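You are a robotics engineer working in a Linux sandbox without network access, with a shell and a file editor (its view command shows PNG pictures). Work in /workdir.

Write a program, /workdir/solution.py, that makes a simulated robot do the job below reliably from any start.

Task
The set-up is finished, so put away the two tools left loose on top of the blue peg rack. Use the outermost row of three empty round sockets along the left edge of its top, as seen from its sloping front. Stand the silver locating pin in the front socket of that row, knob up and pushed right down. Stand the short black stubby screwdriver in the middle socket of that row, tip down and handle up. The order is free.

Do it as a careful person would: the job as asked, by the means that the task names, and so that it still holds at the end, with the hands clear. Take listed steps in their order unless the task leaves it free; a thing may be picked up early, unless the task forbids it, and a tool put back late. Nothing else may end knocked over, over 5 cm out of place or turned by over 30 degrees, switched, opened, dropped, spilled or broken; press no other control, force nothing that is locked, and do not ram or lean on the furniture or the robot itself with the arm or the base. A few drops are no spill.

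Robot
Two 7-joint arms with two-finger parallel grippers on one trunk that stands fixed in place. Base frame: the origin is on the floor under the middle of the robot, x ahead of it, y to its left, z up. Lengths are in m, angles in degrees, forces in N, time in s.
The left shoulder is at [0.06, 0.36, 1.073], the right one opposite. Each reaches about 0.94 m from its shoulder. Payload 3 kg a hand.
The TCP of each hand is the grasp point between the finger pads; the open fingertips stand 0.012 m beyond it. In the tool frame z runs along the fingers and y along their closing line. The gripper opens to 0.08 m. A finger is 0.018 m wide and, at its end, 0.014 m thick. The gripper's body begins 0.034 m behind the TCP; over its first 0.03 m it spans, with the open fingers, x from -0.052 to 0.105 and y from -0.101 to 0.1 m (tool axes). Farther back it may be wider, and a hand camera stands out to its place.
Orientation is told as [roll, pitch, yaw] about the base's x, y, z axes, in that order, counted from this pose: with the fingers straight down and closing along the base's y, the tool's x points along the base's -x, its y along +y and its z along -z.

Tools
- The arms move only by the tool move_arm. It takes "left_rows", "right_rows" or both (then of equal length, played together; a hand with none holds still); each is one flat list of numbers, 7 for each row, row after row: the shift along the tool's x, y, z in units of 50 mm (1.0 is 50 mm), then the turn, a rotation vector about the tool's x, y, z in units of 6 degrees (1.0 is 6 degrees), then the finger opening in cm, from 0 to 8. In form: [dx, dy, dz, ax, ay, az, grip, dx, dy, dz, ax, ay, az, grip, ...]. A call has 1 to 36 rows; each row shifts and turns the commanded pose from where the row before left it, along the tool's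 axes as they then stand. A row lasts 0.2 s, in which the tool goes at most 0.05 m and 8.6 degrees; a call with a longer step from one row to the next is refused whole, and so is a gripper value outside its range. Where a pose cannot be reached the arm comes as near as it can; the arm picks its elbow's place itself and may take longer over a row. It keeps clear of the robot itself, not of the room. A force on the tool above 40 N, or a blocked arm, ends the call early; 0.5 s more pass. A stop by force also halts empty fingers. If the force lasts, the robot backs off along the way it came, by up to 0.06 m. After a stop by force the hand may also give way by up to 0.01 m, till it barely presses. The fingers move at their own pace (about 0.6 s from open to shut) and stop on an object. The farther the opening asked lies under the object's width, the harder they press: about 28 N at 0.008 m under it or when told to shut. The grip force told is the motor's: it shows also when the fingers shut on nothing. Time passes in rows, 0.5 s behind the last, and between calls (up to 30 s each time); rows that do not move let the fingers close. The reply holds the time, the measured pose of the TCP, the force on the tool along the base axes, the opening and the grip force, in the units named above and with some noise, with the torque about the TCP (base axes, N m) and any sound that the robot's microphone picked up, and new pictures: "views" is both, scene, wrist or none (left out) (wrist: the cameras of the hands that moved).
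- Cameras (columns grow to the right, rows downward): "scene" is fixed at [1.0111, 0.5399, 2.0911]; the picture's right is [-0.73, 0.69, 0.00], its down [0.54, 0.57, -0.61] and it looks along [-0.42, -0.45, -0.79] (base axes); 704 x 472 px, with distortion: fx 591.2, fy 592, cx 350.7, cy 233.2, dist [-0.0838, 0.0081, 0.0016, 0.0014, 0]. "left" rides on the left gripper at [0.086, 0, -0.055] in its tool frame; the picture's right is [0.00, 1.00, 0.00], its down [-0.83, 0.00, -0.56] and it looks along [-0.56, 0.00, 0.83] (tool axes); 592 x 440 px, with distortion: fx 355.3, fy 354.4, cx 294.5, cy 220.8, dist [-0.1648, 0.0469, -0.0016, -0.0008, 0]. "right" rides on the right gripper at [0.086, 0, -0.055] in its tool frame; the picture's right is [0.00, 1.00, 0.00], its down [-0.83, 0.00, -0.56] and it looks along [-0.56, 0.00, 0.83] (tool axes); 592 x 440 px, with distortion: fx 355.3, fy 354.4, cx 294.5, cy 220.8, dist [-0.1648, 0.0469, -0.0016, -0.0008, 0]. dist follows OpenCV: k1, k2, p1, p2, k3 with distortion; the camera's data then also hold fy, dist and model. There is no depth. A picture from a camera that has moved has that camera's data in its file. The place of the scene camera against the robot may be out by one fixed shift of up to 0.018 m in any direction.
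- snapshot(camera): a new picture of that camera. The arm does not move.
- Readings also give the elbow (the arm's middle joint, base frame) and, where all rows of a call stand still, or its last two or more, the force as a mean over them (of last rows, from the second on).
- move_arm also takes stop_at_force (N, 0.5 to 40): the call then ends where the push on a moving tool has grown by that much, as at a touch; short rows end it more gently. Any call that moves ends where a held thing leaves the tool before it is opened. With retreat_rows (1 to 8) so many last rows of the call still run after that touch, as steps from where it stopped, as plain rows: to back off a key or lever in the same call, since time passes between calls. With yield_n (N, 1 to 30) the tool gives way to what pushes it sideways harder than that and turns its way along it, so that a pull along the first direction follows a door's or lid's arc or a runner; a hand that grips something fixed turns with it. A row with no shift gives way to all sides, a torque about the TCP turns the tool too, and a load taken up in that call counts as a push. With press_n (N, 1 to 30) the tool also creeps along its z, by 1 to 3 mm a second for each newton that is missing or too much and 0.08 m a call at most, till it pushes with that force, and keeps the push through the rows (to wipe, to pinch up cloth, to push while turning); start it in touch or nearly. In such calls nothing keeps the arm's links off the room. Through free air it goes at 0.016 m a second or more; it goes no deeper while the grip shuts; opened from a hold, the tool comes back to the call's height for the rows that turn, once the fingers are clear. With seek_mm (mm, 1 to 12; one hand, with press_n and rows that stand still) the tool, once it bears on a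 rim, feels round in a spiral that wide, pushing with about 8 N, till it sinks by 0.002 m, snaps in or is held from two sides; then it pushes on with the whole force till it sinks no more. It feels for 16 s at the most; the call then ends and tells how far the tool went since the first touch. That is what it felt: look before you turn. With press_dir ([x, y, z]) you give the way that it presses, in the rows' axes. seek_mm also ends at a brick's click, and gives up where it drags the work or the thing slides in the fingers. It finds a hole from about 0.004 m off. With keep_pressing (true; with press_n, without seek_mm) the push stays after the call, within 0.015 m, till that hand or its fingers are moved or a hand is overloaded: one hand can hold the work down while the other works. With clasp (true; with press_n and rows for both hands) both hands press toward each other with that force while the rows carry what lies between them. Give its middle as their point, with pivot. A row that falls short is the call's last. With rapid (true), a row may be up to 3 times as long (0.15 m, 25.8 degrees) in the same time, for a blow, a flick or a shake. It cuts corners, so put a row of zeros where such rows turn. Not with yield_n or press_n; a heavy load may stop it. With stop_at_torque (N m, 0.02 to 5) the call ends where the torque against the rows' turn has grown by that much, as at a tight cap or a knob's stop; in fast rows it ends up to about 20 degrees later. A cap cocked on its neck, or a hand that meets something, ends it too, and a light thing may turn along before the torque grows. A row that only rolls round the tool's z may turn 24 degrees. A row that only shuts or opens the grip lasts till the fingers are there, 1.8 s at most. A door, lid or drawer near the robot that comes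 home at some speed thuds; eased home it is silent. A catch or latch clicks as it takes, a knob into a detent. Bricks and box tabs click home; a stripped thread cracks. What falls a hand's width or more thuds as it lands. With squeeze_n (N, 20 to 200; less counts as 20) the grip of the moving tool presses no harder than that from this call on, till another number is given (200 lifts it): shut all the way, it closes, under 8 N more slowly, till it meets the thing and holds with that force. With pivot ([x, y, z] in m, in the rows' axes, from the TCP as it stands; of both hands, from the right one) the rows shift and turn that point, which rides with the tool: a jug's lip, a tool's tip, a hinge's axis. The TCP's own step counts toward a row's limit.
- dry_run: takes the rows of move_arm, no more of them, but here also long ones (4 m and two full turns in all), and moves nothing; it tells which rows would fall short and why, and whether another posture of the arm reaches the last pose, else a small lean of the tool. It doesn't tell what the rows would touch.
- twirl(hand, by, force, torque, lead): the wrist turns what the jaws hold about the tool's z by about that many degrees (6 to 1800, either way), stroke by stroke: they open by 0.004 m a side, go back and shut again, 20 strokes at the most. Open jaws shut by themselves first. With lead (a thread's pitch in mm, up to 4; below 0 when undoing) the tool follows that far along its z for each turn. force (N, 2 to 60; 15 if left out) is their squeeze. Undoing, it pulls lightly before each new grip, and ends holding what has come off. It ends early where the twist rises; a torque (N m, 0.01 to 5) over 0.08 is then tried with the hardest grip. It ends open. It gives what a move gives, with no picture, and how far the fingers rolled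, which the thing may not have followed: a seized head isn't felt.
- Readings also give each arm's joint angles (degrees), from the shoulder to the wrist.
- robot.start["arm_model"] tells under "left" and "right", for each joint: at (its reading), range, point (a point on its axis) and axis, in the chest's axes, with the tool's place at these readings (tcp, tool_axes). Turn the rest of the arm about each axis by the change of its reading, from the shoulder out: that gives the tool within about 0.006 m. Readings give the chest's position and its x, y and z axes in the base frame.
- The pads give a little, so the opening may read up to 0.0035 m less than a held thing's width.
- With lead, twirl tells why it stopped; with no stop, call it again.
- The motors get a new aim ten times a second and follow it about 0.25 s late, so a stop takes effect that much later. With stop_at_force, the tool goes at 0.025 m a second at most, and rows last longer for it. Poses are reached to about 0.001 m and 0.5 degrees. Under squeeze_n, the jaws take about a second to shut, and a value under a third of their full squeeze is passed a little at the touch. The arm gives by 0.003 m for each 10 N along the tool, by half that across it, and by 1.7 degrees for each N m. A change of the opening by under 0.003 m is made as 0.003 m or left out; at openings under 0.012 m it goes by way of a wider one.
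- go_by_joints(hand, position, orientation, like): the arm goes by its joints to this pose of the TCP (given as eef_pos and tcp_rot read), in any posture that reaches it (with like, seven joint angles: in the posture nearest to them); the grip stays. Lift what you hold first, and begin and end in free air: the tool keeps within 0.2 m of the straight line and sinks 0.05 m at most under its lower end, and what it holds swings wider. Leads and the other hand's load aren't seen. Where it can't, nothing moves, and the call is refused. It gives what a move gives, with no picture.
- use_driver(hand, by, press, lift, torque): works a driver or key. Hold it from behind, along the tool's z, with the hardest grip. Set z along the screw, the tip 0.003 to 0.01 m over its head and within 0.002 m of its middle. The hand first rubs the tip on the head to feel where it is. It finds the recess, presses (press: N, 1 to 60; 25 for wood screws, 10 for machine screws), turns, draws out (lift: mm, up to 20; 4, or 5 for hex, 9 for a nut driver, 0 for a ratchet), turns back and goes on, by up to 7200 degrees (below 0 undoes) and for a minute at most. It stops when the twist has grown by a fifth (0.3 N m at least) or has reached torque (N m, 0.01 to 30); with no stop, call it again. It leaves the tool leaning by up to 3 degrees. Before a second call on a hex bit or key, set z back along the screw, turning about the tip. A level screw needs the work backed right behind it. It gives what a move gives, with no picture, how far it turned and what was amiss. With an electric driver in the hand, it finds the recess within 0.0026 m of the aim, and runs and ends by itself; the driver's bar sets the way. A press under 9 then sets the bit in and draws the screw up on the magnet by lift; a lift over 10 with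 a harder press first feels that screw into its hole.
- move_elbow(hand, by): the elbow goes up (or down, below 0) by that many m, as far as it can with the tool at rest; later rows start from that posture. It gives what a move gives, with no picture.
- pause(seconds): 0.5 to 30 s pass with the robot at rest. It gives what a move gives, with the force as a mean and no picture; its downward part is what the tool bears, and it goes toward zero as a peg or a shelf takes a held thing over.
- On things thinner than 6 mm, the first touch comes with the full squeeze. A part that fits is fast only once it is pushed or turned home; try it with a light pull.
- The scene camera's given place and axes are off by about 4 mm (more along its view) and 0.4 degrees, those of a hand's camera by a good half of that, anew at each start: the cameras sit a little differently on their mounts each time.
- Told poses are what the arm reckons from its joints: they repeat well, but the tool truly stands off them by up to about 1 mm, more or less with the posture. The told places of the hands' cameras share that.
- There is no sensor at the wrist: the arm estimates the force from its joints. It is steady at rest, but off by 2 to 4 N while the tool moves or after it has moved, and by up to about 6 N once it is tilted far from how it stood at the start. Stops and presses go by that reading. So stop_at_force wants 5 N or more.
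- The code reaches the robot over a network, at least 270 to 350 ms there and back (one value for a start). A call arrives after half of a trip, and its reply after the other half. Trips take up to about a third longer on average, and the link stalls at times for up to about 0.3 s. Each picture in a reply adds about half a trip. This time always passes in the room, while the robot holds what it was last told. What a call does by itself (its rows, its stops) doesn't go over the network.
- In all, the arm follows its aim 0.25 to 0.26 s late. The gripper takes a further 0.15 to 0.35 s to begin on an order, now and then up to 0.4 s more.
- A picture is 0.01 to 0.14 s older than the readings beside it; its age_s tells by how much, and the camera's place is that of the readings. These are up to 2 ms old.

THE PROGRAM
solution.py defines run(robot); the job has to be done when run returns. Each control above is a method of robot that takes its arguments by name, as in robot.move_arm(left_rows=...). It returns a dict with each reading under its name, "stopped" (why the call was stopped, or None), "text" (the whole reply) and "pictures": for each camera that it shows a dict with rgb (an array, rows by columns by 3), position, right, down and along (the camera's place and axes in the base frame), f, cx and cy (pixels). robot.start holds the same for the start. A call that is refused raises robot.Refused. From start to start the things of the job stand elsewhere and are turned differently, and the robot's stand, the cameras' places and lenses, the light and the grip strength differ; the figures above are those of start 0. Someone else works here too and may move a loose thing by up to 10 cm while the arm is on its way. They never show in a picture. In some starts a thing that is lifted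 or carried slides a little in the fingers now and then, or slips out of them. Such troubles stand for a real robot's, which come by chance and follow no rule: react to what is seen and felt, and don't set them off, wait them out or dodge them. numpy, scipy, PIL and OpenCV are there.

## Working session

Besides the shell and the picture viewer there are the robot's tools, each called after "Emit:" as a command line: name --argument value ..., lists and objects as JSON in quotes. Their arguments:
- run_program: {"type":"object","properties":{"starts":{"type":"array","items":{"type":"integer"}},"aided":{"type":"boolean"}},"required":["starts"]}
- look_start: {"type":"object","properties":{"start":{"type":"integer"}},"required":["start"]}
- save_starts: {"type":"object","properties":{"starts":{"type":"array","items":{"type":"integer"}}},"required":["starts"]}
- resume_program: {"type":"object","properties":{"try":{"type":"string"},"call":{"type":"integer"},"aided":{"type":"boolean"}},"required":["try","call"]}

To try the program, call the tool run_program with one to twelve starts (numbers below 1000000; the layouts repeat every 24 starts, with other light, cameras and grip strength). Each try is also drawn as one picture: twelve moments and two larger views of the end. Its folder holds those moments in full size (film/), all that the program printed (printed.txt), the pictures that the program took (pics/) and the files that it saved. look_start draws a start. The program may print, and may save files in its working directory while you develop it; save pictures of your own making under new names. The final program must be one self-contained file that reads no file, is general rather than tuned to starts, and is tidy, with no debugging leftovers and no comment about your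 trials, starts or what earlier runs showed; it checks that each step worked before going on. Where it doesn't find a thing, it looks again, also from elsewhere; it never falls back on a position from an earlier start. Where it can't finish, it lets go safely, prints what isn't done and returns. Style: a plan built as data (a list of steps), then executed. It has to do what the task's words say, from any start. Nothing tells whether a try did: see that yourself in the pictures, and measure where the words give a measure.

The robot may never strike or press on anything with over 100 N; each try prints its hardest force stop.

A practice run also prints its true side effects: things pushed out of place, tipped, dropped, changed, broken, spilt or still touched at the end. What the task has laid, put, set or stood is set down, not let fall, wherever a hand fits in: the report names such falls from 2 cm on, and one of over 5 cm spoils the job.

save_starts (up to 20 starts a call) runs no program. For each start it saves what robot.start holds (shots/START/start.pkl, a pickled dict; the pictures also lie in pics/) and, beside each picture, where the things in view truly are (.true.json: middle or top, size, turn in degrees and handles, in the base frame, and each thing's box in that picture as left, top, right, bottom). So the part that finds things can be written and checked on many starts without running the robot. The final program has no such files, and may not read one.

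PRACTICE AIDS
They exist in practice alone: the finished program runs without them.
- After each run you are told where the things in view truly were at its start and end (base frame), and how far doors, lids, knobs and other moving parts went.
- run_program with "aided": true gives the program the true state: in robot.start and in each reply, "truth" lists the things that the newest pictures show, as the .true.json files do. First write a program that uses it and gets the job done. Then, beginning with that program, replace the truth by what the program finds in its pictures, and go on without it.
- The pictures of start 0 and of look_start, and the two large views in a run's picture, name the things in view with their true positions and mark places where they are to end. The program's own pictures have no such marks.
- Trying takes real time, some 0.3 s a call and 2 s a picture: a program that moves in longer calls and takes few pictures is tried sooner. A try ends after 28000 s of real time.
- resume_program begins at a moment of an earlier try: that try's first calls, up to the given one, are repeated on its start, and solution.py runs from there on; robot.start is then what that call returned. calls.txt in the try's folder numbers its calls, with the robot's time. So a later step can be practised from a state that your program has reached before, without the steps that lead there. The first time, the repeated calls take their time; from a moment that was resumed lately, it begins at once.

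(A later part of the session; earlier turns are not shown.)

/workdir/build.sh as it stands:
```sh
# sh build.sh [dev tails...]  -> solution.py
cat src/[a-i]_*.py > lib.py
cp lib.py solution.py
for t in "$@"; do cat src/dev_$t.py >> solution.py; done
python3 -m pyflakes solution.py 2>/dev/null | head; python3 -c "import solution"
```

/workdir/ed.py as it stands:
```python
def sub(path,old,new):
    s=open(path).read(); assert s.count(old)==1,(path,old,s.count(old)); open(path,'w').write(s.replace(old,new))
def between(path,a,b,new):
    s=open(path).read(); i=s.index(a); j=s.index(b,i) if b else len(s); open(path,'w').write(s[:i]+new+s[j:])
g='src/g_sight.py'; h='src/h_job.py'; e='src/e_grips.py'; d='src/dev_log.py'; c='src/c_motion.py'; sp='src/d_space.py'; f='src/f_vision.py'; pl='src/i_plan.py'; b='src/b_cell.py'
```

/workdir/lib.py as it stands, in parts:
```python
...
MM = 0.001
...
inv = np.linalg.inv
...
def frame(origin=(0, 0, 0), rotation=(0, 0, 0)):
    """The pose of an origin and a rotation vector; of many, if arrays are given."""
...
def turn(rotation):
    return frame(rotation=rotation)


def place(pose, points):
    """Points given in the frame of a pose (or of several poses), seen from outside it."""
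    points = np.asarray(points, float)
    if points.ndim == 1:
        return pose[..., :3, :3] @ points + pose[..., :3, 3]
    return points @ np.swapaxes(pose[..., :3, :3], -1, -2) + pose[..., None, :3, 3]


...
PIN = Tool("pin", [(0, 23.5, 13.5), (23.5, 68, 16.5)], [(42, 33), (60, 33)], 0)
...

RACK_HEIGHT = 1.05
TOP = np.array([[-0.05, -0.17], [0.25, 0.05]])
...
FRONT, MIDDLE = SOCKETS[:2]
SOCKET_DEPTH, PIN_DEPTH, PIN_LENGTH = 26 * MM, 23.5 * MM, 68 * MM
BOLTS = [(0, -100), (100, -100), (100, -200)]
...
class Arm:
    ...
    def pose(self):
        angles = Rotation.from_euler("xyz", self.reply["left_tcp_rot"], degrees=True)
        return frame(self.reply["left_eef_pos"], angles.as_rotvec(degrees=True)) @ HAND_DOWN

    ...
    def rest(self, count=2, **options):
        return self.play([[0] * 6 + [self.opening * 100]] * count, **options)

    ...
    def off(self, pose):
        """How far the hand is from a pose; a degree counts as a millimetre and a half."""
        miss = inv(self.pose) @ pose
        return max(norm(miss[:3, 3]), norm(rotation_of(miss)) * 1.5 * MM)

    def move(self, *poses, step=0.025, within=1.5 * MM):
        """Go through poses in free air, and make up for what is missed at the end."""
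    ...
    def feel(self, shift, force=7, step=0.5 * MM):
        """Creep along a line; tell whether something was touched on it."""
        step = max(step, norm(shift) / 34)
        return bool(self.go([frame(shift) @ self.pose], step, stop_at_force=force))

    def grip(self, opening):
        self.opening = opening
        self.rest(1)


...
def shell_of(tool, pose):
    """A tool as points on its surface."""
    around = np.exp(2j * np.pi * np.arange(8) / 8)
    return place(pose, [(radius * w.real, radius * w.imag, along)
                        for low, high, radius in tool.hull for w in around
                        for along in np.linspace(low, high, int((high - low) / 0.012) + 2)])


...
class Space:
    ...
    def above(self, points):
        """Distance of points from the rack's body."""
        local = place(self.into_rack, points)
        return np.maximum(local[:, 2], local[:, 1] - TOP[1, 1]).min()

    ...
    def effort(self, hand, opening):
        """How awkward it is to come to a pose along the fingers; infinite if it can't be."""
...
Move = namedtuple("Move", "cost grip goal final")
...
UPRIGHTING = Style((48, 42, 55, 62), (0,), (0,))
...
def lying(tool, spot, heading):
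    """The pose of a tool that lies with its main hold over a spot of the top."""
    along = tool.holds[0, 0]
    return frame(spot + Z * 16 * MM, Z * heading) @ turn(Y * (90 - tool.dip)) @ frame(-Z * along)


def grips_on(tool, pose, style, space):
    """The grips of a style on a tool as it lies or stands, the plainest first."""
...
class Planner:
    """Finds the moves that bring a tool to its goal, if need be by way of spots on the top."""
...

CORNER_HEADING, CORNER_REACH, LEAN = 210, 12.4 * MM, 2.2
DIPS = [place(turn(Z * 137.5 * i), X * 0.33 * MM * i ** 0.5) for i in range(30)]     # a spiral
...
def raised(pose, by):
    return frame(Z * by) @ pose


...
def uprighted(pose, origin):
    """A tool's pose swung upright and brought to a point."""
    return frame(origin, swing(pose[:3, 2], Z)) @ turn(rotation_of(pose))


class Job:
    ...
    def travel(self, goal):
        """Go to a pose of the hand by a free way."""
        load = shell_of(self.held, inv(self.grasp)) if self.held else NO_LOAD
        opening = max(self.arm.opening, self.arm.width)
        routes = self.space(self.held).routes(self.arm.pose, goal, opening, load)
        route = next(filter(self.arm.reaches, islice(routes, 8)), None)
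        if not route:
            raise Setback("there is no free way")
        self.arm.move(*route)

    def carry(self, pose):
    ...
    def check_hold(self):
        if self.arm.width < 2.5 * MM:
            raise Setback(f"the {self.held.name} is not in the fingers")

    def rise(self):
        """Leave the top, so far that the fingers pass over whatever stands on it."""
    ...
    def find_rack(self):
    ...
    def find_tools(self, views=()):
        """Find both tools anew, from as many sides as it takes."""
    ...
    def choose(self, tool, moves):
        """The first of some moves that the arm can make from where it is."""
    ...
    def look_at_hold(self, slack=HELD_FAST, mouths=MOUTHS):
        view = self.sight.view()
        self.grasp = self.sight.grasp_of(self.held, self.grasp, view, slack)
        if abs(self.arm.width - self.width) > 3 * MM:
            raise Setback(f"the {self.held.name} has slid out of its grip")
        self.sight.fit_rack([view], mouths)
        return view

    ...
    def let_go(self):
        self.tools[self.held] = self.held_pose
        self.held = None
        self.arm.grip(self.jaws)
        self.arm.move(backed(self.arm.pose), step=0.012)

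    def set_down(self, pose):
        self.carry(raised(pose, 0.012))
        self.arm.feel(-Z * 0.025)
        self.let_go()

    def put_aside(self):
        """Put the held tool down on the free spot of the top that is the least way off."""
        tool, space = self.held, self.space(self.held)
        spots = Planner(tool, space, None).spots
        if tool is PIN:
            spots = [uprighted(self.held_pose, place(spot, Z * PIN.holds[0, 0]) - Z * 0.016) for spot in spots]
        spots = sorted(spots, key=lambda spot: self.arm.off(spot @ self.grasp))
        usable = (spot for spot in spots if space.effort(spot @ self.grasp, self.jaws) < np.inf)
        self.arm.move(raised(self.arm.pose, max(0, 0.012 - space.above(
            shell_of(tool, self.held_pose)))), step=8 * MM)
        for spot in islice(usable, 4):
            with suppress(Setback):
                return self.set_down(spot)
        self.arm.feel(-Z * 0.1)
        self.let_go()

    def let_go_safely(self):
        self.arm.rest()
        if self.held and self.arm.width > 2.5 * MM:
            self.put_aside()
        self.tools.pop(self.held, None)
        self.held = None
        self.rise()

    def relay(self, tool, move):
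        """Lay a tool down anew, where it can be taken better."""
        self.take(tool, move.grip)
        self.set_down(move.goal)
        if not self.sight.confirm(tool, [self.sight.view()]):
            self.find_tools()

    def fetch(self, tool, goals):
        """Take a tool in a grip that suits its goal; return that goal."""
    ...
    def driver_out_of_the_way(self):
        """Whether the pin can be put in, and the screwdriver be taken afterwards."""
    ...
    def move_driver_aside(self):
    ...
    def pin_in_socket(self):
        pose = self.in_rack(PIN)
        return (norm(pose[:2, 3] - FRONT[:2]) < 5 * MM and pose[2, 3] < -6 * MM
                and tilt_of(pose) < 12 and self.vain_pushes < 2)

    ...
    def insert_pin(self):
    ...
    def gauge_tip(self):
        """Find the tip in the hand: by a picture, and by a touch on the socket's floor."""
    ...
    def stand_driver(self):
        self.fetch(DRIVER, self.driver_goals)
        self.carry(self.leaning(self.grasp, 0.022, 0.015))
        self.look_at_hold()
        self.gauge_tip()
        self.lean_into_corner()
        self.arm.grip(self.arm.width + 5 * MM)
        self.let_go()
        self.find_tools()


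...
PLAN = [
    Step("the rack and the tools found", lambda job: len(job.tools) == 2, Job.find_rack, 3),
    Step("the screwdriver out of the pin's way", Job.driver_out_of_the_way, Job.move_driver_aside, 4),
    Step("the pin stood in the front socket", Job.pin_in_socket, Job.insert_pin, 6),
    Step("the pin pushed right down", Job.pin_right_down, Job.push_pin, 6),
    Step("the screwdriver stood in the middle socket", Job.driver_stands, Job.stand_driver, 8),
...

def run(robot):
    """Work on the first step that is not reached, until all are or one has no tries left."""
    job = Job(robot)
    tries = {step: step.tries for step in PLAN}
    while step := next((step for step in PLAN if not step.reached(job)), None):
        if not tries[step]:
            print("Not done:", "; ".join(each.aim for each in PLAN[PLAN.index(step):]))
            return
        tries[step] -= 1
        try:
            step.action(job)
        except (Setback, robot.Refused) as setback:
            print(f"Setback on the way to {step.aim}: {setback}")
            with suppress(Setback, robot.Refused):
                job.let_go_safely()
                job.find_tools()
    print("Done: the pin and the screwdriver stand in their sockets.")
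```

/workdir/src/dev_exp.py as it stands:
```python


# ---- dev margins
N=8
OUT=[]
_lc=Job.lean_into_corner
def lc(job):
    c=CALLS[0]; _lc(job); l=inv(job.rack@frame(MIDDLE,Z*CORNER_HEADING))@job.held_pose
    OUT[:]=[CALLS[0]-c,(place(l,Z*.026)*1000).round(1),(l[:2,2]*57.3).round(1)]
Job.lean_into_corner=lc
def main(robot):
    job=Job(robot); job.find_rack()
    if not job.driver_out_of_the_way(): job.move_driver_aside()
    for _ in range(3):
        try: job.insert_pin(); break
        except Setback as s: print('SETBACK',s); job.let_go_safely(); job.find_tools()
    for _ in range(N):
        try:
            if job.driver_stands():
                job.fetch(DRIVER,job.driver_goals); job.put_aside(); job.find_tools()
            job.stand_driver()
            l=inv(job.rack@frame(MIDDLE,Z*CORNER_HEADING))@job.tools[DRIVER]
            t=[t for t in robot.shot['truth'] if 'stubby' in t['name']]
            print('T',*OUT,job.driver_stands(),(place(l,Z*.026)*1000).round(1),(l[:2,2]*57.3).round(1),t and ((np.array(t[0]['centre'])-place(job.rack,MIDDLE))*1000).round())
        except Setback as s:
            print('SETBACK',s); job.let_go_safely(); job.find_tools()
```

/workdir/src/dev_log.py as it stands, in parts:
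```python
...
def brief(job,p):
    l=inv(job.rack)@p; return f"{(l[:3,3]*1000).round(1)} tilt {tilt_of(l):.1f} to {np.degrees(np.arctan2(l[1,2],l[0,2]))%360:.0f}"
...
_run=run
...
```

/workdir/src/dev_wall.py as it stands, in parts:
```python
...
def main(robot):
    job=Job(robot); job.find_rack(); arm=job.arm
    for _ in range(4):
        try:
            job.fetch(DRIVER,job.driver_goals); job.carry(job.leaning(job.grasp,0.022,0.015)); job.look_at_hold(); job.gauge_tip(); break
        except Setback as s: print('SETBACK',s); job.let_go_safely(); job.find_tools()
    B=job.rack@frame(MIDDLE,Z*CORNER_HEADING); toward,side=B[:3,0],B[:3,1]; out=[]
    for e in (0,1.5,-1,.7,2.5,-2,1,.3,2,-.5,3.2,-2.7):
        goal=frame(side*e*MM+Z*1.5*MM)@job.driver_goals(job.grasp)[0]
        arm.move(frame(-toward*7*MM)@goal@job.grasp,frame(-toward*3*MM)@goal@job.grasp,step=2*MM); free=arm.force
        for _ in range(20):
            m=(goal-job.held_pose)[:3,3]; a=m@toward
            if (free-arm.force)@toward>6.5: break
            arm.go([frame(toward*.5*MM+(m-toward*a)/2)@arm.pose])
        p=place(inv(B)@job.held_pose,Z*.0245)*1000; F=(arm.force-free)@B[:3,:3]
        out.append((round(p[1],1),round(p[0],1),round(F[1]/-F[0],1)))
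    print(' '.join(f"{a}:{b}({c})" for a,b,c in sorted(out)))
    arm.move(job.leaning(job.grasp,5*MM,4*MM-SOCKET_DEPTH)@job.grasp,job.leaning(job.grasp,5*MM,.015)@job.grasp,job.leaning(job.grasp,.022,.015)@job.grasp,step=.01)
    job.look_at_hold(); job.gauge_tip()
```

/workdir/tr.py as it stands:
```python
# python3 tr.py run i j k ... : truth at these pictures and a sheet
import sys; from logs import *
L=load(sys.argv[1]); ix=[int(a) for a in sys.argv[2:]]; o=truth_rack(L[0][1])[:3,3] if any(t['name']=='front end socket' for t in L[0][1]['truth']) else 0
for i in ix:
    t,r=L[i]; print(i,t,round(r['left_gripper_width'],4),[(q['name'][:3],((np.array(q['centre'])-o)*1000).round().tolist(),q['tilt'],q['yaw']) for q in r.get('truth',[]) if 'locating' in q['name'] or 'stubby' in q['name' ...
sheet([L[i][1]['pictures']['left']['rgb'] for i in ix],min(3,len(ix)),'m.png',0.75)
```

Emit:
run_program --starts '[3,19,4]' --aided true

```text
start 3: the program ran to its end; ended at 323 s after 205 calls; force stops 0; side effects: stubby screwdriver is still touched; picture: runs/038_start3/film.png
truly, at the start (base frame, m): aluminium locating pin middle [0.853, 0.182, 1.084], turned -124.0 degrees; front end socket top [0.701, 0.15, 1.024], turned -90.0 degrees; stubby screwdriver middle [0.767, 0.166, 1.066], turned -77.0 degrees; centre end socket top [0.801, 0.15, 1.024], turned -90.0 degrees; black tube clamp screw middle [0.559, -0.066, 1.33], turned to 0.0 degrees (shut -540.0, open 4680.0); black tube clamp screw middle [0.574, -0.145, 1.334], turned to 0.0 degrees (shut -360.0, open 4860.0); black tube clamp head middle [0.567, -0.073, 1.194], turned to -0.0 degrees (shut -166.0, open 174.0); black tube clamp head middle [0.578, -0.148, 1.197], turned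 to -0.0 degrees (shut -169.0, open 171.0); black tube clamp screw middle [0.567, -0.255, 1.331], turned to 0.0 degrees (shut -630.0, open 4590.0); black tube clamp pad middle [0.57, -0.075, 1.154], slid to 0.0 (shut -0.007, open 0.053); black tube clamp pad middle [0.58, -0.149, 1.158], slid to 0.0 (shut -0.005, open 0.054); black tube clamp head middle [0.572, -0.254, 1.196], turned to 0.0 degrees (shut -170.0, open 170.0); black tube clamp arm middle [0.694, -0.051, 1.201], slid to 0.0 (shut -0.083, open 0.087); black tube clamp pad middle [0.574, -0.254, 1.155], slid to 0.0 (shut -0.008, open 0.052); black tube clamp arm middle [0.707, -0.15, 1.201], slid to 0.0 (shut -0.073, open 0.097); black tube clamp screw middle [0.568, -0.341, 1.329], turned to 0.0 degrees (shut -810.0, open 4410.0)
truly, at the end (base frame, m): aluminium locating pin middle [0.853, 0.182, 1.084], turned -124.0 degrees; front end socket top [0.701, 0.15, 1.024], turned -90.0 degrees; stubby screwdriver middle [0.791, 0.151, 1.072], turned 110.0 degrees; centre end socket top [0.801, 0.15, 1.024], turned -90.0 degrees; black tube clamp screw middle [0.559, -0.066, 1.33], turned to 0.0 degrees (shut -540.0, open 4680.0); locking bolt head middle [0.801, 0.05, 1.097], turned to -0.0 degrees (shut 0.0, open 360.0); locking bolt middle [0.801, 0.05, 1.051], turned -60.0 degrees; black tube clamp screw middle [0.574, -0.145, 1.334], turned to 0.0 degrees (shut -360.0, open 4860.0); locking bolt head middle [0.701, 0.05, 1.097], turned to -0.0 degrees (shut 0.0, open 360.0); locking bolt middle [0.701, 0.05, 1.051], turned -60.0 degrees; black tube clamp head middle [0.567, -0.073, 1.194], turned to -0.0 degrees (shut -166.0, open 174.0); black tube clamp head middle [0.578, -0.148, 1.197], turned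 to -0.0 degrees (shut -169.0, open 171.0); black tube clamp screw middle [0.567, -0.255, 1.331], turned to 0.0 degrees (shut -630.0, open 4590.0); black tube clamp pad middle [0.57, -0.075, 1.154], slid to 0.0 (shut -0.007, open 0.053); locking bolt head middle [0.801, -0.05, 1.097], turned to -0.0 degrees (shut 0.0, open 360.0); locking bolt middle [0.801, -0.05, 1.051], turned -60.0 degrees
truly, parts that move: black tube clamp screw turns from -540 (shut) to 4680 (open) degrees: 0 at the start, 0 to 0 on the way, 0 at the end; black tube clamp screw turns from -360 (shut) to 4860 (open) degrees: 0 at the start, 0 to 0 on the way, 0 at the end; black tube clamp head turns from -166 (shut) to 174 (open) degrees: -0 at the start, -0 to -0 on the way, -0 at the end; black tube clamp head turns from -169 (shut) to 171 (open) degrees: -0 at the start, -0 to -0 on the way, -0 at the end; black tube clamp screw turns from -630 (shut) to 4590 (open) degrees: 0 at the start, 0 to 0 on the way, 0 at the end; black tube clamp pad slides from -7 (shut) to 53 (open) mm: 0 at the start, 0 to 0 on the way, 0 at the end; black tube clamp pad slides from -5 (shut) to 54 (open) mm: 0 at the start, 0 to 0 on the way, 0 at the end; black tube clamp head turns from -170 (shut) to 170 (open) degrees: 0 at the start, 0 to 0 on the way, 0 at the end
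SETBACK the screwdriver is no longer where it was
-2.5:11.2(0.5) -1.4:11.4(0.6) -1.2:11.3(0.3) -0.5:12.2(0.6) -0.3:11.1(0.4) 0.1:12.9(0.4) 0.5:12.6(0.6) 0.8:12.6(-0.6) 1.0:12.8(0.1) 1.2:12.1(0.5) 2.0:12.3(-0.5) 3.0:11.8(-0.3)

start 19: the program ran to its end; ended at 161 s after 34 calls; force stops 0; side effects: none; picture: runs/038_start19/film.png
truly, at the start (base frame, m): aluminium locating pin middle [0.686, 0.128, 1.084], turned -110.0 degrees; front end socket top [0.651, 0.1, 1.024], turned -90.0 degrees; stubby screwdriver middle [0.706, 0.061, 1.066], turned -8.0 degrees; centre end socket top [0.751, 0.1, 1.024], turned -90.0 degrees; black tube clamp screw middle [0.509, -0.116, 1.33], turned to 0.0 degrees (shut -540.0, open 4680.0); black tube clamp screw middle [0.524, -0.195, 1.334], turned to 0.0 degrees (shut -360.0, open 4860.0); black tube clamp screw middle [0.517, -0.305, 1.331], turned to 0.0 degrees (shut -630.0, open 4590.0); black tube clamp head middle [0.517, -0.123, 1.194], turned to -0.0 degrees (shut -166.0, open 174.0); black tube clamp head middle [0.528, -0.198, 1.197], turned to -0.0 degrees (shut -169.0, open 171.0); black tube clamp pad middle [0.53, -0.199, 1.158], slid to 0.0 (shut -0.005, open 0.054); black tube clamp pad middle [0.52, -0.125, 1.154], slid to 0.0 (shut -0.007, open 0.053); black tube clamp head middle [0.522, -0.304, 1.196], turned to 0.0 degrees (shut -170.0, open 170.0); black tube clamp screw middle [0.518, -0.391, 1.329], turned to 0.0 degrees (shut -810.0, open 4410.0); black tube clamp arm middle [0.644, -0.101, 1.201], slid to 0.0 (shut -0.083, open 0.087); black tube clamp arm middle [0.657, -0.2, 1.201], slid to 0.0 (shut -0.073, open 0.097); black tube clamp pad middle [0.524, -0.304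, 1.155], slid to 0.0 (shut -0.008, open 0.052)
truly, at the end (base frame, m): aluminium locating pin middle [0.686, 0.128, 1.084], turned -110.0 degrees; front end socket top [0.651, 0.1, 1.024], turned -90.0 degrees; stubby screwdriver middle [0.706, 0.061, 1.066], turned -8.0 degrees; centre end socket top [0.751, 0.1, 1.024], turned -90.0 degrees; black tube clamp screw middle [0.509, -0.116, 1.33], turned to 0.0 degrees (shut -540.0, open 4680.0); black tube clamp screw middle [0.524, -0.195, 1.334], turned to 0.0 degrees (shut -360.0, open 4860.0); black tube clamp screw middle [0.517, -0.305, 1.331], turned to 0.0 degrees (shut -630.0, open 4590.0); locking bolt head middle [0.651, 0.0, 1.097], turned to -0.0 degrees (shut 0.0, open 360.0); black tube clamp head middle [0.517, -0.123, 1.194], turned to -0.0 degrees (shut -166.0, open 174.0); locking bolt head middle [0.751, 0.0, 1.097], turned to -0.0 degrees (shut 0.0, open 360.0); black tube clamp head middle [0.528, -0.198, 1.197], turned to -0.0 degrees (shut -169.0, open 171.0); black tube clamp arm middle [0.644, -0.101, 1.201], slid to 0.0 (shut -0.083, open 0.087); locking bolt middle [0.651, 0.0, 1.051], turned -60.0 degrees; black tube clamp middle [0.646, -0.101, 1.124], turned -80.0 degrees; locking bolt middle [0.751, 0.0, 1.051], turned -60.0 degrees; black tube clamp pad middle [0.53, -0.199, 1.158], slid to 0.0 (shut -0.005, open 0.054)
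truly, parts that move: black tube clamp screw turns from -540 (shut) to 4680 (open) degrees: 0 at the start, 0 to 0 on the way, 0 at the end; black tube clamp screw turns from -360 (shut) to 4860 (open) degrees: 0 at the start, 0 to 0 on the way, 0 at the end; black tube clamp screw turns from -630 (shut) to 4590 (open) degrees: 0 at the start, 0 to 0 on the way, 0 at the end; black tube clamp head turns from -166 (shut) to 174 (open) degrees: -0 at the start, -0 to -0 on the way, -0 at the end; black tube clamp head turns from -169 (shut) to 171 (open) degrees: -0 at the start, -0 to -0 on the way, -0 at the end; black tube clamp pad slides from -5 (shut) to 54 (open) mm: 0 at the start, 0 to 0 on the way, 0 at the end; black tube clamp pad slides from -7 (shut) to 53 (open) mm: 0 at the start, 0 to 0 on the way, 0 at the end; black tube clamp head turns from -170 (shut) to 170 (open) degrees: 0 at the start, 0 to 0 on the way, 0 at the end
SETBACK the hand cannot bring the screwdriver to its socket
SETBACK the hand cannot bring the screwdriver to its socket
SETBACK the hand cannot bring the screwdriver to its socket
SETBACK the hand cannot bring the screwdriver to its socket
Traceback (most recent call last):
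  File "solution.py", line 1289, in run
    try: main(Spy(robot))
         ~~~~^^^^^^^^^^^^
  File "solution.py", line 1306, in main
    goal=frame(side*e*MM+Z*1.5*MM)@job.driver_goals(job.grasp)[0]
                                   ~~~~~~~~~~~~~~~~^^^^^^^^^^^
  File "solution.py", line 1152, in driver_goals
    return [self.leaning(grasp, CORNER_REACH - SOCKET_DEPTH * np.tan(np.radians(LEAN)), -SOCKET_DEPTH)]
            ~~~~~~~~~~~~^^^^^^^^^^^^^^^^^^^^^^^^^^^^^^^^^^^^^^^^^^^^^^^^^^^^^^^^^^^^^^^^^^^^^^^^^^^^^^
  File "solution.py", line 1147, in leaning
    spin = -90 - np.degrees(np.arctan2(-grasp[1, 2], -grasp[0, 2]))
                                        ~~~~~^^^^^^
TypeError: 'NoneType' object is not subscriptable

start 4: the program ran to its end; ended at 121 s after 34 calls; force stops 0; side effects: none; picture: runs/038_start4/film.png
truly, at the start (base frame, m): aluminium locating pin middle [0.646, 0.205, 1.084], turned 153.0 degrees; front end socket top [0.601, 0.2, 1.024], turned -90.0 degrees; stubby screwdriver middle [0.744, 0.19, 1.066], turned 38.0 degrees; centre end socket top [0.701, 0.2, 1.024], turned -90.0 degrees; black tube clamp screw middle [0.474, -0.095, 1.334], turned to 0.0 degrees (shut -360.0, open 4860.0); black tube clamp screw middle [0.459, -0.016, 1.33], turned to 0.0 degrees (shut -540.0, open 4680.0); black tube clamp screw middle [0.467, -0.205, 1.331], turned to 0.0 degrees (shut -630.0, open 4590.0); black tube clamp head middle [0.478, -0.098, 1.197], turned to -0.0 degrees (shut -169.0, open 171.0); black tube clamp head middle [0.467, -0.023, 1.194], turned to -0.0 degrees (shut -166.0, open 174.0); black tube clamp screw middle [0.468, -0.291, 1.329], turned to 0.0 degrees (shut -810.0, open 4410.0);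 black tube clamp head middle [0.472, -0.204, 1.196], turned to 0.0 degrees (shut -170.0, open 170.0); black tube clamp pad middle [0.48, -0.099, 1.158], slid to 0.0 (shut -0.005, open 0.054); black tube clamp pad middle [0.47, -0.025, 1.154], slid to 0.0 (shut -0.007, open 0.053); black tube clamp pad middle [0.474, -0.204, 1.155], slid to 0.0 (shut -0.008, open 0.052); black tube clamp arm middle [0.607, -0.1, 1.201], slid to 0.0 (shut -0.073, open 0.097); black tube clamp arm middle [0.594, -0.001, 1.201], slid to 0.0 (shut -0.083, open 0.087)
truly, at the end (base frame, m): aluminium locating pin middle [0.646, 0.205, 1.084], turned 153.0 degrees; front end socket top [0.601, 0.2, 1.024], turned -90.0 degrees; stubby screwdriver middle [0.744, 0.19, 1.066], turned 38.0 degrees; centre end socket top [0.701, 0.2, 1.024], turned -90.0 degrees; black tube clamp screw middle [0.474, -0.095, 1.334], turned to 0.0 degrees (shut -360.0, open 4860.0); black tube clamp screw middle [0.459, -0.016, 1.33], turned to 0.0 degrees (shut -540.0, open 4680.0); black tube clamp screw middle [0.467, -0.205, 1.331], turned to 0.0 degrees (shut -630.0, open 4590.0); locking bolt head middle [0.601, 0.1, 1.097], turned to -0.0 degrees (shut 0.0, open 360.0); locking bolt head middle [0.701, 0.1, 1.097], turned to -0.0 degrees (shut 0.0, open 360.0); black tube clamp arm middle [0.594, -0.001, 1.201], slid to 0.0 (shut -0.083, open 0.087); locking bolt middle [0.601, 0.1, 1.051], turned -60.0 degrees; black tube clamp middle [0.596, -0.001, 1.124], turned -80.0 degrees; black tube clamp head middle [0.478, -0.098, 1.197], turned to -0.0 degrees (shut -169.0, open 171.0); locking bolt middle [0.701, 0.1, 1.051], turned -60.0 degrees; black tube clamp head middle [0.467, -0.023, 1.194],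 turned to -0.0 degrees (shut -166.0, open 174.0); black tube clamp screw middle [0.468, -0.291, 1.329], turned to 0.0 degrees (shut -810.0, open 4410.0)
truly, parts that move: black tube clamp screw turns from -360 (shut) to 4860 (open) degrees: 0 at the start, 0 to 0 on the way, 0 at the end; black tube clamp screw turns from -540 (shut) to 4680 (open) degrees: 0 at the start, 0 to 0 on the way, 0 at the end; black tube clamp screw turns from -630 (shut) to 4590 (open) degrees: 0 at the start, 0 to 0 on the way, 0 at the end; black tube clamp head turns from -169 (shut) to 171 (open) degrees: -0 at the start, -0 to -0 on the way, -0 at the end; black tube clamp head turns from -166 (shut) to 174 (open) degrees: -0 at the start, -0 to -0 on the way, -0 at the end; black tube clamp screw turns from -810 (shut) to 4410 (open) degrees: 0 at the start, 0 to 0 on the way, 0 at the end; black tube clamp head turns from -170 (shut) to 170 (open) degrees: 0 at the start, 0 to 0 on the way, 0 at the end; black tube clamp pad slides from -5 (shut) to 54 (open) mm: 0 at the start, 0 to 0 on the way, 0 at the end
SETBACK the hand cannot bring the screwdriver to its socket
SETBACK the hand cannot bring the screwdriver to its socket
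SETBACK the hand cannot bring the screwdriver to its socket
SETBACK the hand cannot bring the screwdriver to its socket
Traceback (most recent call last):
  File "solution.py", line 1289, in run
    try: main(Spy(robot))
         ~~~~^^^^^^^^^^^^
  File "solution.py", line 1306, in main
    goal=frame(side*e*MM+Z*1.5*MM)@job.driver_goals(job.grasp)[0]
                                   ~~~~~~~~~~~~~~~~^^^^^^^^^^^
  File "solution.py", line 1152, in driver_goals
    return [self.leaning(grasp, CORNER_REACH - SOCKET_DEPTH * np.tan(np.radians(LEAN)), -SOCKET_DEPTH)]
            ~~~~~~~~~~~~^^^^^^^^^^^^^^^^^^^^^^^^^^^^^^^^^^^^^^^^^^^^^^^^^^^^^^^^^^^^^^^^^^^^^^^^^^^^^^
  File "solution.py", line 1147, in leaning
    spin = -90 - np.degrees(np.arctan2(-grasp[1, 2], -grasp[0, 2]))
                                        ~~~~~^^^^^^
TypeError: 'NoneType' object is not subscriptable
```

```bash
cd /workdir
grep -B2 -A1 "no longer" runs/038_start3/trace.txt runs/035_start10/trace.txt -h | cut -c1-140; python3 tr.py 038_start3 2 3 | cut -c1-200
python3 - <<'E'
from ed import *
x='src/dev_wall.py'
sub(x,"    for _ in range(4):\n","""    for _ in range(6):
        try:
            if not job.driver_out_of_the_way(): job.move_driver_aside()
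            elif not job.pin_in_socket(): job.insert_pin()
        except Setback as s: print('SETBACK',s); job.let_go_safely(); job.find_tools()
    for _ in range(4):
""")
sub(x,"    job.look_at_hold(); job.gauge_tip()\n","    job.look_at_hold(); job.put_aside()\n")
E
sh build.sh log wall
```

```text
[4 p2] find_rack [ 700.7  150.7 1051.2] mount [-0.5  2.4  1.4]
[4 p2] choose 4.4 True [-26. -12. 100.] hold 75 
SETBACK the screwdriver is no longer where it was
[14 p5] find_tools scr [  64.3 -120.     6.3] tilt 83.3 to 104 | pin [151.6  32.4   0. ] tilt 0.2 to 42 scr2:0.47 pin2:0.45
--
[43 p6] insert_pin [ -0.8  -0.1 -24.6] tilt 0.4 to 27 0.2
[43 p6] choose 6.3 False [ -1.   0. -96.] hold 74 [ 33.3 -41.6   6.5] tilt 82.6 to 60
SETBACK the screwdriver is no longer where it was
[52 p9] find_tools scr [  51.2 -113.9    6.5] tilt 82.9 to 84 | pin [ -0.5   0.2 -23.3] tilt 0.4 to 347 scr2:0.47 pin2:0.27
2 find_rack 0.08 [('alu', [152.0, 32.0, 34.0], 0, -124.0), ('stu', [66.0, 16.0, 16.0], 0, -77.0)]
3 take 0.056 [('alu', [152.0, 32.0, 34.0], 0, -124.0), ('stu', [54.0, -74.0, 16.0], 0, -76.0)]
```

Emit:
run_program --starts '[6,7,8]' --aided true

```text
start 6: the program ran to its end; ended at 315 s after 193 calls; force stops 0; side effects: none; picture: runs/039_start6/film.png
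truly, at the start (base frame, m): aluminium locating pin middle [0.664, 0.222, 1.084], turned -175.0 degrees; front end socket top [0.601, 0.2, 1.024], turned -90.0 degrees; stubby screwdriver middle [0.823, 0.114, 1.066], turned -99.0 degrees; centre end socket top [0.701, 0.2, 1.024], turned -90.0 degrees; black tube clamp screw middle [0.459, -0.016, 1.33], turned to 0.0 degrees (shut -540.0, open 4680.0); black tube clamp screw middle [0.474, -0.095, 1.334], turned to 0.0 degrees (shut -360.0, open 4860.0); black tube clamp screw middle [0.467, -0.205, 1.331], turned to 0.0 degrees (shut -630.0, open 4590.0); black tube clamp head middle [0.467, -0.023, 1.194], turned to -0.0 degrees (shut -166.0, open 174.0); black tube clamp head middle [0.478, -0.098, 1.197], turned to -0.0 degrees (shut -169.0, open 171.0); black tube clamp pad middle [0.47, -0.025, 1.154], slid to 0.0 (shut -0.007, open 0.053); black tube clamp pad middle [0.48, -0.099, 1.158], slid to 0.0 (shut -0.005, open 0.054); black tube clamp head middle [0.472, -0.204, 1.196], turned to 0.0 degrees (shut -170.0, open 170.0); black tube clamp arm middle [0.594, -0.001, 1.201], slid to 0.0 (shut -0.083, open 0.087); black tube clamp screw middle [0.468, -0.291, 1.329], turned to 0.0 degrees (shut -810.0, open 4410.0); black tube clamp arm middle [0.607, -0.1, 1.201], slid to 0.0 (shut -0.073, open 0.097); black tube clamp pad middle [0.474, -0.204, 1.155], slid to 0.0 (shut -0.008, open 0.052)
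truly, at the end (base frame, m): aluminium locating pin middle [0.601, 0.2, 1.06], turned -125.0 degrees; front end socket top [0.601, 0.2, 1.024], turned -90.0 degrees; stubby screwdriver middle [0.682, 0.246, 1.066], turned 59.0 degrees; centre end socket top [0.701, 0.2, 1.024], turned -90.0 degrees; black tube clamp screw middle [0.459, -0.016, 1.33], turned to 0.0 degrees (shut -540.0, open 4680.0); black tube clamp screw middle [0.474, -0.095, 1.334], turned to 0.0 degrees (shut -360.0, open 4860.0); locking bolt head middle [0.701, 0.1, 1.097], turned to -0.0 degrees (shut 0.0, open 360.0); locking bolt head middle [0.601, 0.1, 1.097], turned to -0.0 degrees (shut 0.0, open 360.0); locking bolt middle [0.701, 0.1, 1.051], turned -60.0 degrees; locking bolt middle [0.601, 0.1, 1.051], turned -60.0 degrees; black tube clamp screw middle [0.467, -0.205, 1.331], turned to 0.0 degrees (shut -630.0, open 4590.0); black tube clamp head middle [0.467, -0.023, 1.194], turned to -0.0 degrees (shut -166.0, open 174.0); black tube clamp head middle [0.478, -0.098, 1.197], turned to -0.0 degrees (shut -169.0, open 171.0); locking bolt head middle [0.701, 0.0, 1.097], turned to -0.0 degrees (shut 0.0, open 360.0); locking bolt middle [0.701, 0.0, 1.051], turned -60.0 degrees; black tube clamp middle [0.596, -0.001, 1.124], turned -80.0 degrees
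truly, parts that move: black tube clamp screw turns from -540 (shut) to 4680 (open) degrees: 0 at the start, 0 to 0 on the way, 0 at the end; black tube clamp screw turns from -360 (shut) to 4860 (open) degrees: 0 at the start, 0 to 0 on the way, 0 at the end; black tube clamp screw turns from -630 (shut) to 4590 (open) degrees: 0 at the start, 0 to 0 on the way, 0 at the end; black tube clamp head turns from -166 (shut) to 174 (open) degrees: -0 at the start, -0 to -0 on the way, -0 at the end; black tube clamp head turns from -169 (shut) to 171 (open) degrees: -0 at the start, -0 to -0 on the way, -0 at the end; black tube clamp pad slides from -7 (shut) to 53 (open) mm: 0 at the start, 0 to 0 on the way, 0 at the end; black tube clamp pad slides from -5 (shut) to 54 (open) mm: 0 at the start, 0 to 0 on the way, 0 at the end; black tube clamp head turns from -170 (shut) to 170 (open) degrees: 0 at the start, 0 to 0 on the way, 0 at the end
-3.0:9.6(0.2) -3.0:10.7(0.3) -1.2:11.3(0.4) -0.4:11.3(0.5) 0.0:11.5(0.4) 0.1:12.1(0.2) 0.3:12.2(-0.2) 0.5:12.4(0.2) 1.3:12.4(0.1) 1.6:11.9(-0.5) 2.6:13.1(-0.2) 2.7:12.7(-0.2)

start 7: the program ran to its end; ended at 440 s after 261 calls; force stops 0; side effects: none; picture: runs/039_start7/film.png
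truly, at the start (base frame, m): aluminium locating pin middle [0.682, 0.09, 1.084], turned -12.0 degrees; front end socket top [0.651, 0.1, 1.024], turned -90.0 degrees; stubby screwdriver middle [0.805, 0.104, 1.066], turned -111.0 degrees; centre end socket top [0.751, 0.1, 1.024], turned -90.0 degrees; black tube clamp screw middle [0.509, -0.116, 1.33], turned to 0.0 degrees (shut -540.0, open 4680.0); black tube clamp screw middle [0.524, -0.195, 1.334], turned to 0.0 degrees (shut -360.0, open 4860.0); black tube clamp head middle [0.517, -0.123, 1.194], turned to -0.0 degrees (shut -166.0, open 174.0); black tube clamp screw middle [0.517, -0.305, 1.331], turned to 0.0 degrees (shut -630.0, open 4590.0); black tube clamp head middle [0.528, -0.198, 1.197], turned to -0.0 degrees (shut -169.0, open 171.0); black tube clamp pad middle [0.52, -0.125, 1.154], slid to 0.0 (shut -0.007, open 0.053); black tube clamp pad middle [0.53, -0.199, 1.158], slid to 0.0 (shut -0.005, open 0.054); black tube clamp arm middle [0.644, -0.101, 1.201], slid to 0.0 (shut -0.083, open 0.087); black tube clamp head middle [0.522, -0.304, 1.196], turned to 0.0 degrees (shut -170.0, open 170.0); black tube clamp screw middle [0.518, -0.391, 1.329], turned to 0.0 degrees (shut -810.0, open 4410.0); black tube clamp arm middle [0.657, -0.2, 1.201], slid to 0.0 (shut -0.073, open 0.097); black tube clamp pad middle [0.524, -0.304, 1.155], slid to 0.0 (shut -0.008, open 0.052)
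truly, at the end (base frame, m): aluminium locating pin middle [0.651, 0.1, 1.06], turned 18.0 degrees; front end socket top [0.651, 0.1, 1.024], turned -90.0 degrees; stubby screwdriver middle [0.732, 0.145, 1.066], turned 60.0 degrees; centre end socket top [0.751, 0.1, 1.024], turned -90.0 degrees; locking bolt head middle [0.751, 0.0, 1.097], turned to -0.0 degrees (shut 0.0, open 360.0); locking bolt head middle [0.651, 0.0, 1.097], turned to -0.0 degrees (shut 0.0, open 360.0); locking bolt middle [0.751, 0.0, 1.051], turned -60.0 degrees; black tube clamp screw middle [0.509, -0.116, 1.33], turned to 0.0 degrees (shut -540.0, open 4680.0); locking bolt middle [0.651, 0.0, 1.051], turned -60.0 degrees; black tube clamp screw middle [0.524, -0.195, 1.334], turned to 0.0 degrees (shut -360.0, open 4860.0); locking bolt head middle [0.751, -0.1, 1.097], turned to -0.0 degrees (shut 0.0, open 360.0); black tube clamp middle [0.646, -0.101, 1.124], turned -80.0 degrees; locking bolt middle [0.751, -0.1, 1.051], turned -60.0 degrees; black tube clamp pad middle [0.78, -0.11, 1.154], slid to 0.0 (shut -0.012, open 0.046); black tube clamp arm middle [0.644, -0.101, 1.201], slid to 0.0 (shut -0.083, open 0.087); black tube clamp head middle [0.517, -0.123, 1.194], turned to -0.0 degrees (shut -166.0, open 174.0)
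truly, parts that move: black tube clamp screw turns from -540 (shut) to 4680 (open) degrees: 0 at the start, 0 to 0 on the way, 0 at the end; black tube clamp screw turns from -360 (shut) to 4860 (open) degrees: 0 at the start, 0 to 0 on the way, 0 at the end; black tube clamp head turns from -166 (shut) to 174 (open) degrees: -0 at the start, -0 to -0 on the way, -0 at the end; black tube clamp screw turns from -630 (shut) to 4590 (open) degrees: 0 at the start, 0 to 0 on the way, 0 at the end; black tube clamp head turns from -169 (shut) to 171 (open) degrees: -0 at the start, -0 to -0 on the way, -0 at the end; black tube clamp pad slides from -7 (shut) to 53 (open) mm: 0 at the start, 0 to 0 on the way, 0 at the end; black tube clamp pad slides from -5 (shut) to 54 (open) mm: 0 at the start, 0 to 0 on the way, 0 at the end; black tube clamp arm slides from -83 (shut) to 87 (open) mm: 0 at the start, 0 to 0 on the way, 0 at the end
SETBACK the pin has slid out of its grip
-2.6:11.0(0.3) -2.3:10.8(0.3) -1.0:11.2(0.3) -0.6:12.0(0.4) -0.3:12.5(0.5) 0.1:12.2(0.4) 0.6:12.3(0.4) 0.9:12.8(0.3) 1.6:12.8(-0.4) 1.9:12.6(-0.4) 2.5:12.5(-0.3) 3.2:12.0(-0.2)

start 8: the program ran to its end; ended at 388 s after 243 calls; force stops 0; side effects: none; picture: runs/039_start8/film.png
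truly, at the start (base frame, m): aluminium locating pin middle [0.664, 0.165, 1.084], turned 14.0 degrees; front end socket top [0.601, 0.15, 1.024], turned -90.0 degrees; stubby screwdriver middle [0.752, 0.148, 1.066], turned 73.0 degrees; centre end socket top [0.701, 0.15, 1.024], turned -90.0 degrees; black tube clamp screw middle [0.459, -0.066, 1.33], turned to 0.0 degrees (shut -540.0, open 4680.0); black tube clamp screw middle [0.474, -0.145, 1.334], turned to 0.0 degrees (shut -360.0, open 4860.0); black tube clamp head middle [0.467, -0.073, 1.194], turned to -0.0 degrees (shut -166.0, open 174.0); black tube clamp screw middle [0.467, -0.255, 1.331], turned to 0.0 degrees (shut -630.0, open 4590.0); black tube clamp head middle [0.478, -0.148, 1.197], turned to -0.0 degrees (shut -169.0, open 171.0); black tube clamp pad middle [0.47, -0.075, 1.154], slid to 0.0 (shut -0.007, open 0.053); black tube clamp pad middle [0.48, -0.149, 1.158], slid to 0.0 (shut -0.005, open 0.054); black tube clamp arm middle [0.594, -0.051, 1.201], slid to 0.0 (shut -0.083, open 0.087); black tube clamp head middle [0.472, -0.254, 1.196], turned to 0.0 degrees (shut -170.0, open 170.0); black tube clamp arm middle [0.607, -0.15, 1.201], slid to 0.0 (shut -0.073, open 0.097); black tube clamp pad middle [0.474, -0.254, 1.155], slid to 0.0 (shut -0.008, open 0.052); black tube clamp middle [0.596, -0.051, 1.124], turned -80.0 degrees
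truly, at the end (base frame, m): aluminium locating pin middle [0.601, 0.15, 1.06], turned 14.0 degrees; front end socket top [0.601, 0.15, 1.024], turned -90.0 degrees; stubby screwdriver middle [0.765, 0.196, 1.066], turned 59.0 degrees; centre end socket top [0.701, 0.15, 1.024], turned -90.0 degrees; black tube clamp screw middle [0.459, -0.066, 1.33], turned to 0.0 degrees (shut -540.0, open 4680.0); locking bolt head middle [0.701, 0.05, 1.097], turned to -0.0 degrees (shut 0.0, open 360.0); black tube clamp screw middle [0.474, -0.145, 1.334], turned to 0.0 degrees (shut -360.0, open 4860.0); locking bolt middle [0.701, 0.05, 1.051], turned -60.0 degrees; locking bolt head middle [0.601, 0.05, 1.097], turned to -0.0 degrees (shut 0.0, open 360.0); locking bolt middle [0.601, 0.05, 1.051], turned -60.0 degrees; black tube clamp head middle [0.467, -0.073, 1.194], turned to -0.0 degrees (shut -166.0, open 174.0); locking bolt head middle [0.701, -0.05, 1.097], turned to -0.0 degrees (shut 0.0, open 360.0); black tube clamp screw middle [0.467, -0.255, 1.331], turned to 0.0 degrees (shut -630.0, open 4590.0); black tube clamp middle [0.801, -0.05, 1.123], turned -83.0 degrees; locking bolt middle [0.701, -0.05, 1.051], turned -60.0 degrees; black tube clamp head middle [0.478, -0.148, 1.197], turned to -0.0 degrees (shut -169.0, open 171.0)
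truly, parts that move: black tube clamp screw turns from -540 (shut) to 4680 (open) degrees: 0 at the start, 0 to 0 on the way, 0 at the end; black tube clamp screw turns from -360 (shut) to 4860 (open) degrees: 0 at the start, 0 to 0 on the way, 0 at the end; black tube clamp head turns from -166 (shut) to 174 (open) degrees: -0 at the start, -0 to -0 on the way, -0 at the end; black tube clamp screw turns from -630 (shut) to 4590 (open) degrees: 0 at the start, 0 to 0 on the way, 0 at the end; black tube clamp head turns from -169 (shut) to 171 (open) degrees: -0 at the start, -0 to -0 on the way, -0 at the end; black tube clamp pad slides from -7 (shut) to 53 (open) mm: 0 at the start, 0 to 0 on the way, 0 at the end; black tube clamp pad slides from -5 (shut) to 54 (open) mm: 0 at the start, 0 to 0 on the way, 0 at the end; black tube clamp arm slides from -83 (shut) to 87 (open) mm: 0 at the start, 0 to 0 on the way, 0 at the end
-2.8:11.0(0.6) -1.8:11.7(0.8) -1.2:11.8(0.3) -0.6:12.4(0.4) 0.0:12.5(0.6) 0.1:12.9(0.8) 0.3:13.0(0.7) 1.3:13.5(0.8) 1.5:13.2(-0.1) 2.2:13.9(-0.2) 2.5:13.6(-0.3) 3.2:14.1(0.2)
```

```bash
cd /workdir
for r in 038_start3 039_start6 039_start7 039_start8; do echo $r; grep -B3 "gauge_tip" runs/$r/trace.txt | cut -c1-110 | tail -4;  grep "look_at_hold" runs/$r/trace.txt | tail -1| cut -c1-110; done; grep -E "enter_socket|correct_range" runs/039_start*/trace.txt -c
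```

```text
038_start3
[191 p10] look_at_hold [62.6  2.1 44.3] pitch 61.6 roll -1.1 slid/kept 0.32/0.29
[193 p11] look_at_hold [62.6  2.5 44. ] pitch 61.5 roll -1.3 slid/kept 0.31/0.27
[195 p11] correct_range 0.2 [ 94.5  -0.9 -26. ] tilt 2.2 to 217
[195 p11] gauge_tip [62.5  2.5 44.5] pitch 61.5 roll -1.3 slid/kept 0.31/0.27
[193 p11] look_at_hold [62.6  2.5 44. ] pitch 61.5 roll -1.3 slid/kept 0.31/0.27
039_start6
[30 p9] look_at_hold [51.3  1.5 55.5] pitch 48.3 roll -0.5 slid/kept 0.29/0.24
[32 p10] look_at_hold [51.4  1.1 55.3] pitch 48.5 roll -0.4 slid/kept 0.27/0.26
[34 p10] correct_range 0.2 [ 95.8  -3.  -26. ] tilt 2.1 to 209
[34 p10] gauge_tip [51.2  1.1 55.7] pitch 48.5 roll -0.4 slid/kept 0.27/0.26
[179 p11] look_at_hold [52.   1.4 54.6] pitch 48.7 roll -0.1 slid/kept 0.28/0.23
039_start7
[64 p15] look_at_hold [50.3  3.1 57.2] pitch 47.9 roll -1.9 slid/kept 0.29/0.26
[66 p16] look_at_hold [49.8  2.8 57.5] pitch 47.9 roll -1.7 slid/kept 0.3/0.3
[68 p16] correct_range 0.1 [ 96.6  -2.9 -26. ] tilt 2.3 to 200
[68 p16] gauge_tip [49.7  2.8 57.8] pitch 47.9 roll -1.7 slid/kept 0.3/0.3
[239 p17] look_at_hold [50.3  2.5 58.3] pitch 48.1 roll -1.4 slid/kept 0.32/0.29
039_start8
[45 p11] look_at_hold [52.5 -1.7 53.4] pitch 47.5 roll 2.0 slid/kept 0.28/0.27
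[47 p12] look_at_hold [52.5 -2.3 54. ] pitch 47.4 roll 2.1 slid/kept 0.26/0.23
[49 p12] correct_range 0.9 [ 96.6  -4.7 -26. ] tilt 2.0 to 202
[49 p12] gauge_tip [52.  -2.4 55.8] pitch 47.4 roll 2.1 slid/kept 0.26/0.23
[226 p13] look_at_hold [51.6 -1.5 55.3] pitch 47.4 roll 1.5 slid/kept 0.25/0.19
runs/039_start6/trace.txt:2
runs/039_start7/trace.txt:3
runs/039_start8/trace.txt:3
```

```bash
cd /workdir; python3 - <<'E'
from ed import *
sub(b,"= 26 * MM, 23.5 * MM","= 25.5 * MM, 23.5 * MM")
sub(h,"210, 12.4 * MM, 2.2","210, 12.6 * MM, 2.3")
sub(h,"        self.arm.move(*route)\n","        self.arm.move(*route, step=0.015 if self.held else 0.025)\n")
between(h,"    def put_aside(self):","    def relay(self",'''    def put_aside(self):
        """Put the held tool down on a free spot of the top, close by and away from the edge."""
        tool, space = self.held, self.space(self.held)
        spots = Planner(tool, space, None).spots
        feet = place(spots, Z * tool.holds[0, 0]) - Z * BELLY
        if tool is PIN:
            spots = np.array([uprighted(self.held_pose, foot) for foot in feet])
        ways = [self.arm.off(spot @ self.grasp) for spot in spots]
        order = np.argsort(ways + 4 * np.maximum(place(inv(self.rack), feet)[:, 1], 0))
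        usable = (spot for spot in spots[order]
                  if space.effort(spot @ self.grasp, self.jaws) < np.inf)
        low = max(0, 0.015 - space.above(shell_of(tool, self.held_pose)))
        self.arm.move(raised(self.arm.pose, low), step=8 * MM)
        for spot in islice(usable, 4):
            with suppress(Setback):
                return self.set_down(spot)
            self.check_hold()
        self.arm.feel(-Z * 0.1)
        self.let_go()

    def recover(self):
        """Free the hand without letting anything fall, and see anew where the tools are."""
        for _ in range(3):
            with suppress(Setback, self.arm.robot.Refused):
                self.arm.rest()
                if self.held and self.arm.width > 2.5 * MM:
                    self.put_aside()
                self.tools.pop(self.held, None)
                self.held = None
                return self.find_tools()

''')
sub(e,"return frame(spot + Z * 16 * MM, Z * heading)","return frame(spot + Z * BELLY, Z * heading)")
sub(b,"RACK_HEIGHT = 1.05","BELLY = 16 * MM                 # how high the thick part of a lying tool has its axis\n\nRACK_HEIGHT = 1.05")
sub(h,"""        self.arm.grip(self.arm.width + 5 * MM)
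        self.let_go()
""","""        self.arm.grip(self.arm.width + 5 * MM)
        self.let_go()
        self.arm.rest(SETTLING)
""")
sub(h,"DIPS =","SETTLING = 36                           # rows of rest, after which a shaky stand has given way\nDIPS =")
between(pl,"def run(robot):",None,'''def run(robot):
    """Work on the first step that is not reached, until all are or one has no tries left."""
    job = Job(robot)
    tries = {step: step.tries for step in PLAN}
    while step := next((step for step in PLAN if not step.reached(job)), None):
        if not tries[step]:
            print("Not done:", "; ".join(each.aim for each in PLAN[PLAN.index(step):]))
            return
        tries[step] -= 1
        try:
            step.action(job)
            if not step.reached(job):
                print(f"Not yet {step.aim}: the check has failed")
        except (Setback, robot.Refused) as setback:
            print(f"Not yet {step.aim}: {setback}")
            job.recover()
    print("Done: the pin and the screwdriver stand in their sockets.")
''')
E
sed -i 's/job.let_go_safely(); job.find_tools()/job.recover()/' src/dev_exp.py src/dev_wall.py
cat > src/dev_lie.py <<'E'


# ---- dev: begin with the pin lying
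def main(robot):
    job=Job(robot); job.find_rack(); space=job.space(PIN); pose=job.tools[PIN]
    spots=Planner(PIN,space,None).spots; rng=np.random.default_rng(int(pose[0,3]*1e4))
    moves=[Move(0,g,s@turn(Z*spin),False) for g in islice(grips_on(PIN,pose,UPRIGHTING,space),5) for s in spots[rng.permutation(len(spots))[:40]] for spin in [-np.degrees(np.arctan2(g.grasp[1,2],g.grasp[0,2]))] if space.effort(s@turn(Z*spin)@g.grasp,g.opening)<3]
    job.relay(PIN,job.choose(PIN,moves)); print('lies',brief(job,job.tools[PIN])); job.rise()
    robot.start={**robot.start,**{k:v for k,v in job.arm.reply.items() if k.startswith('left_')}}
    _run(robot)
E
sh build.sh log lie
```

```text
(no output)
```

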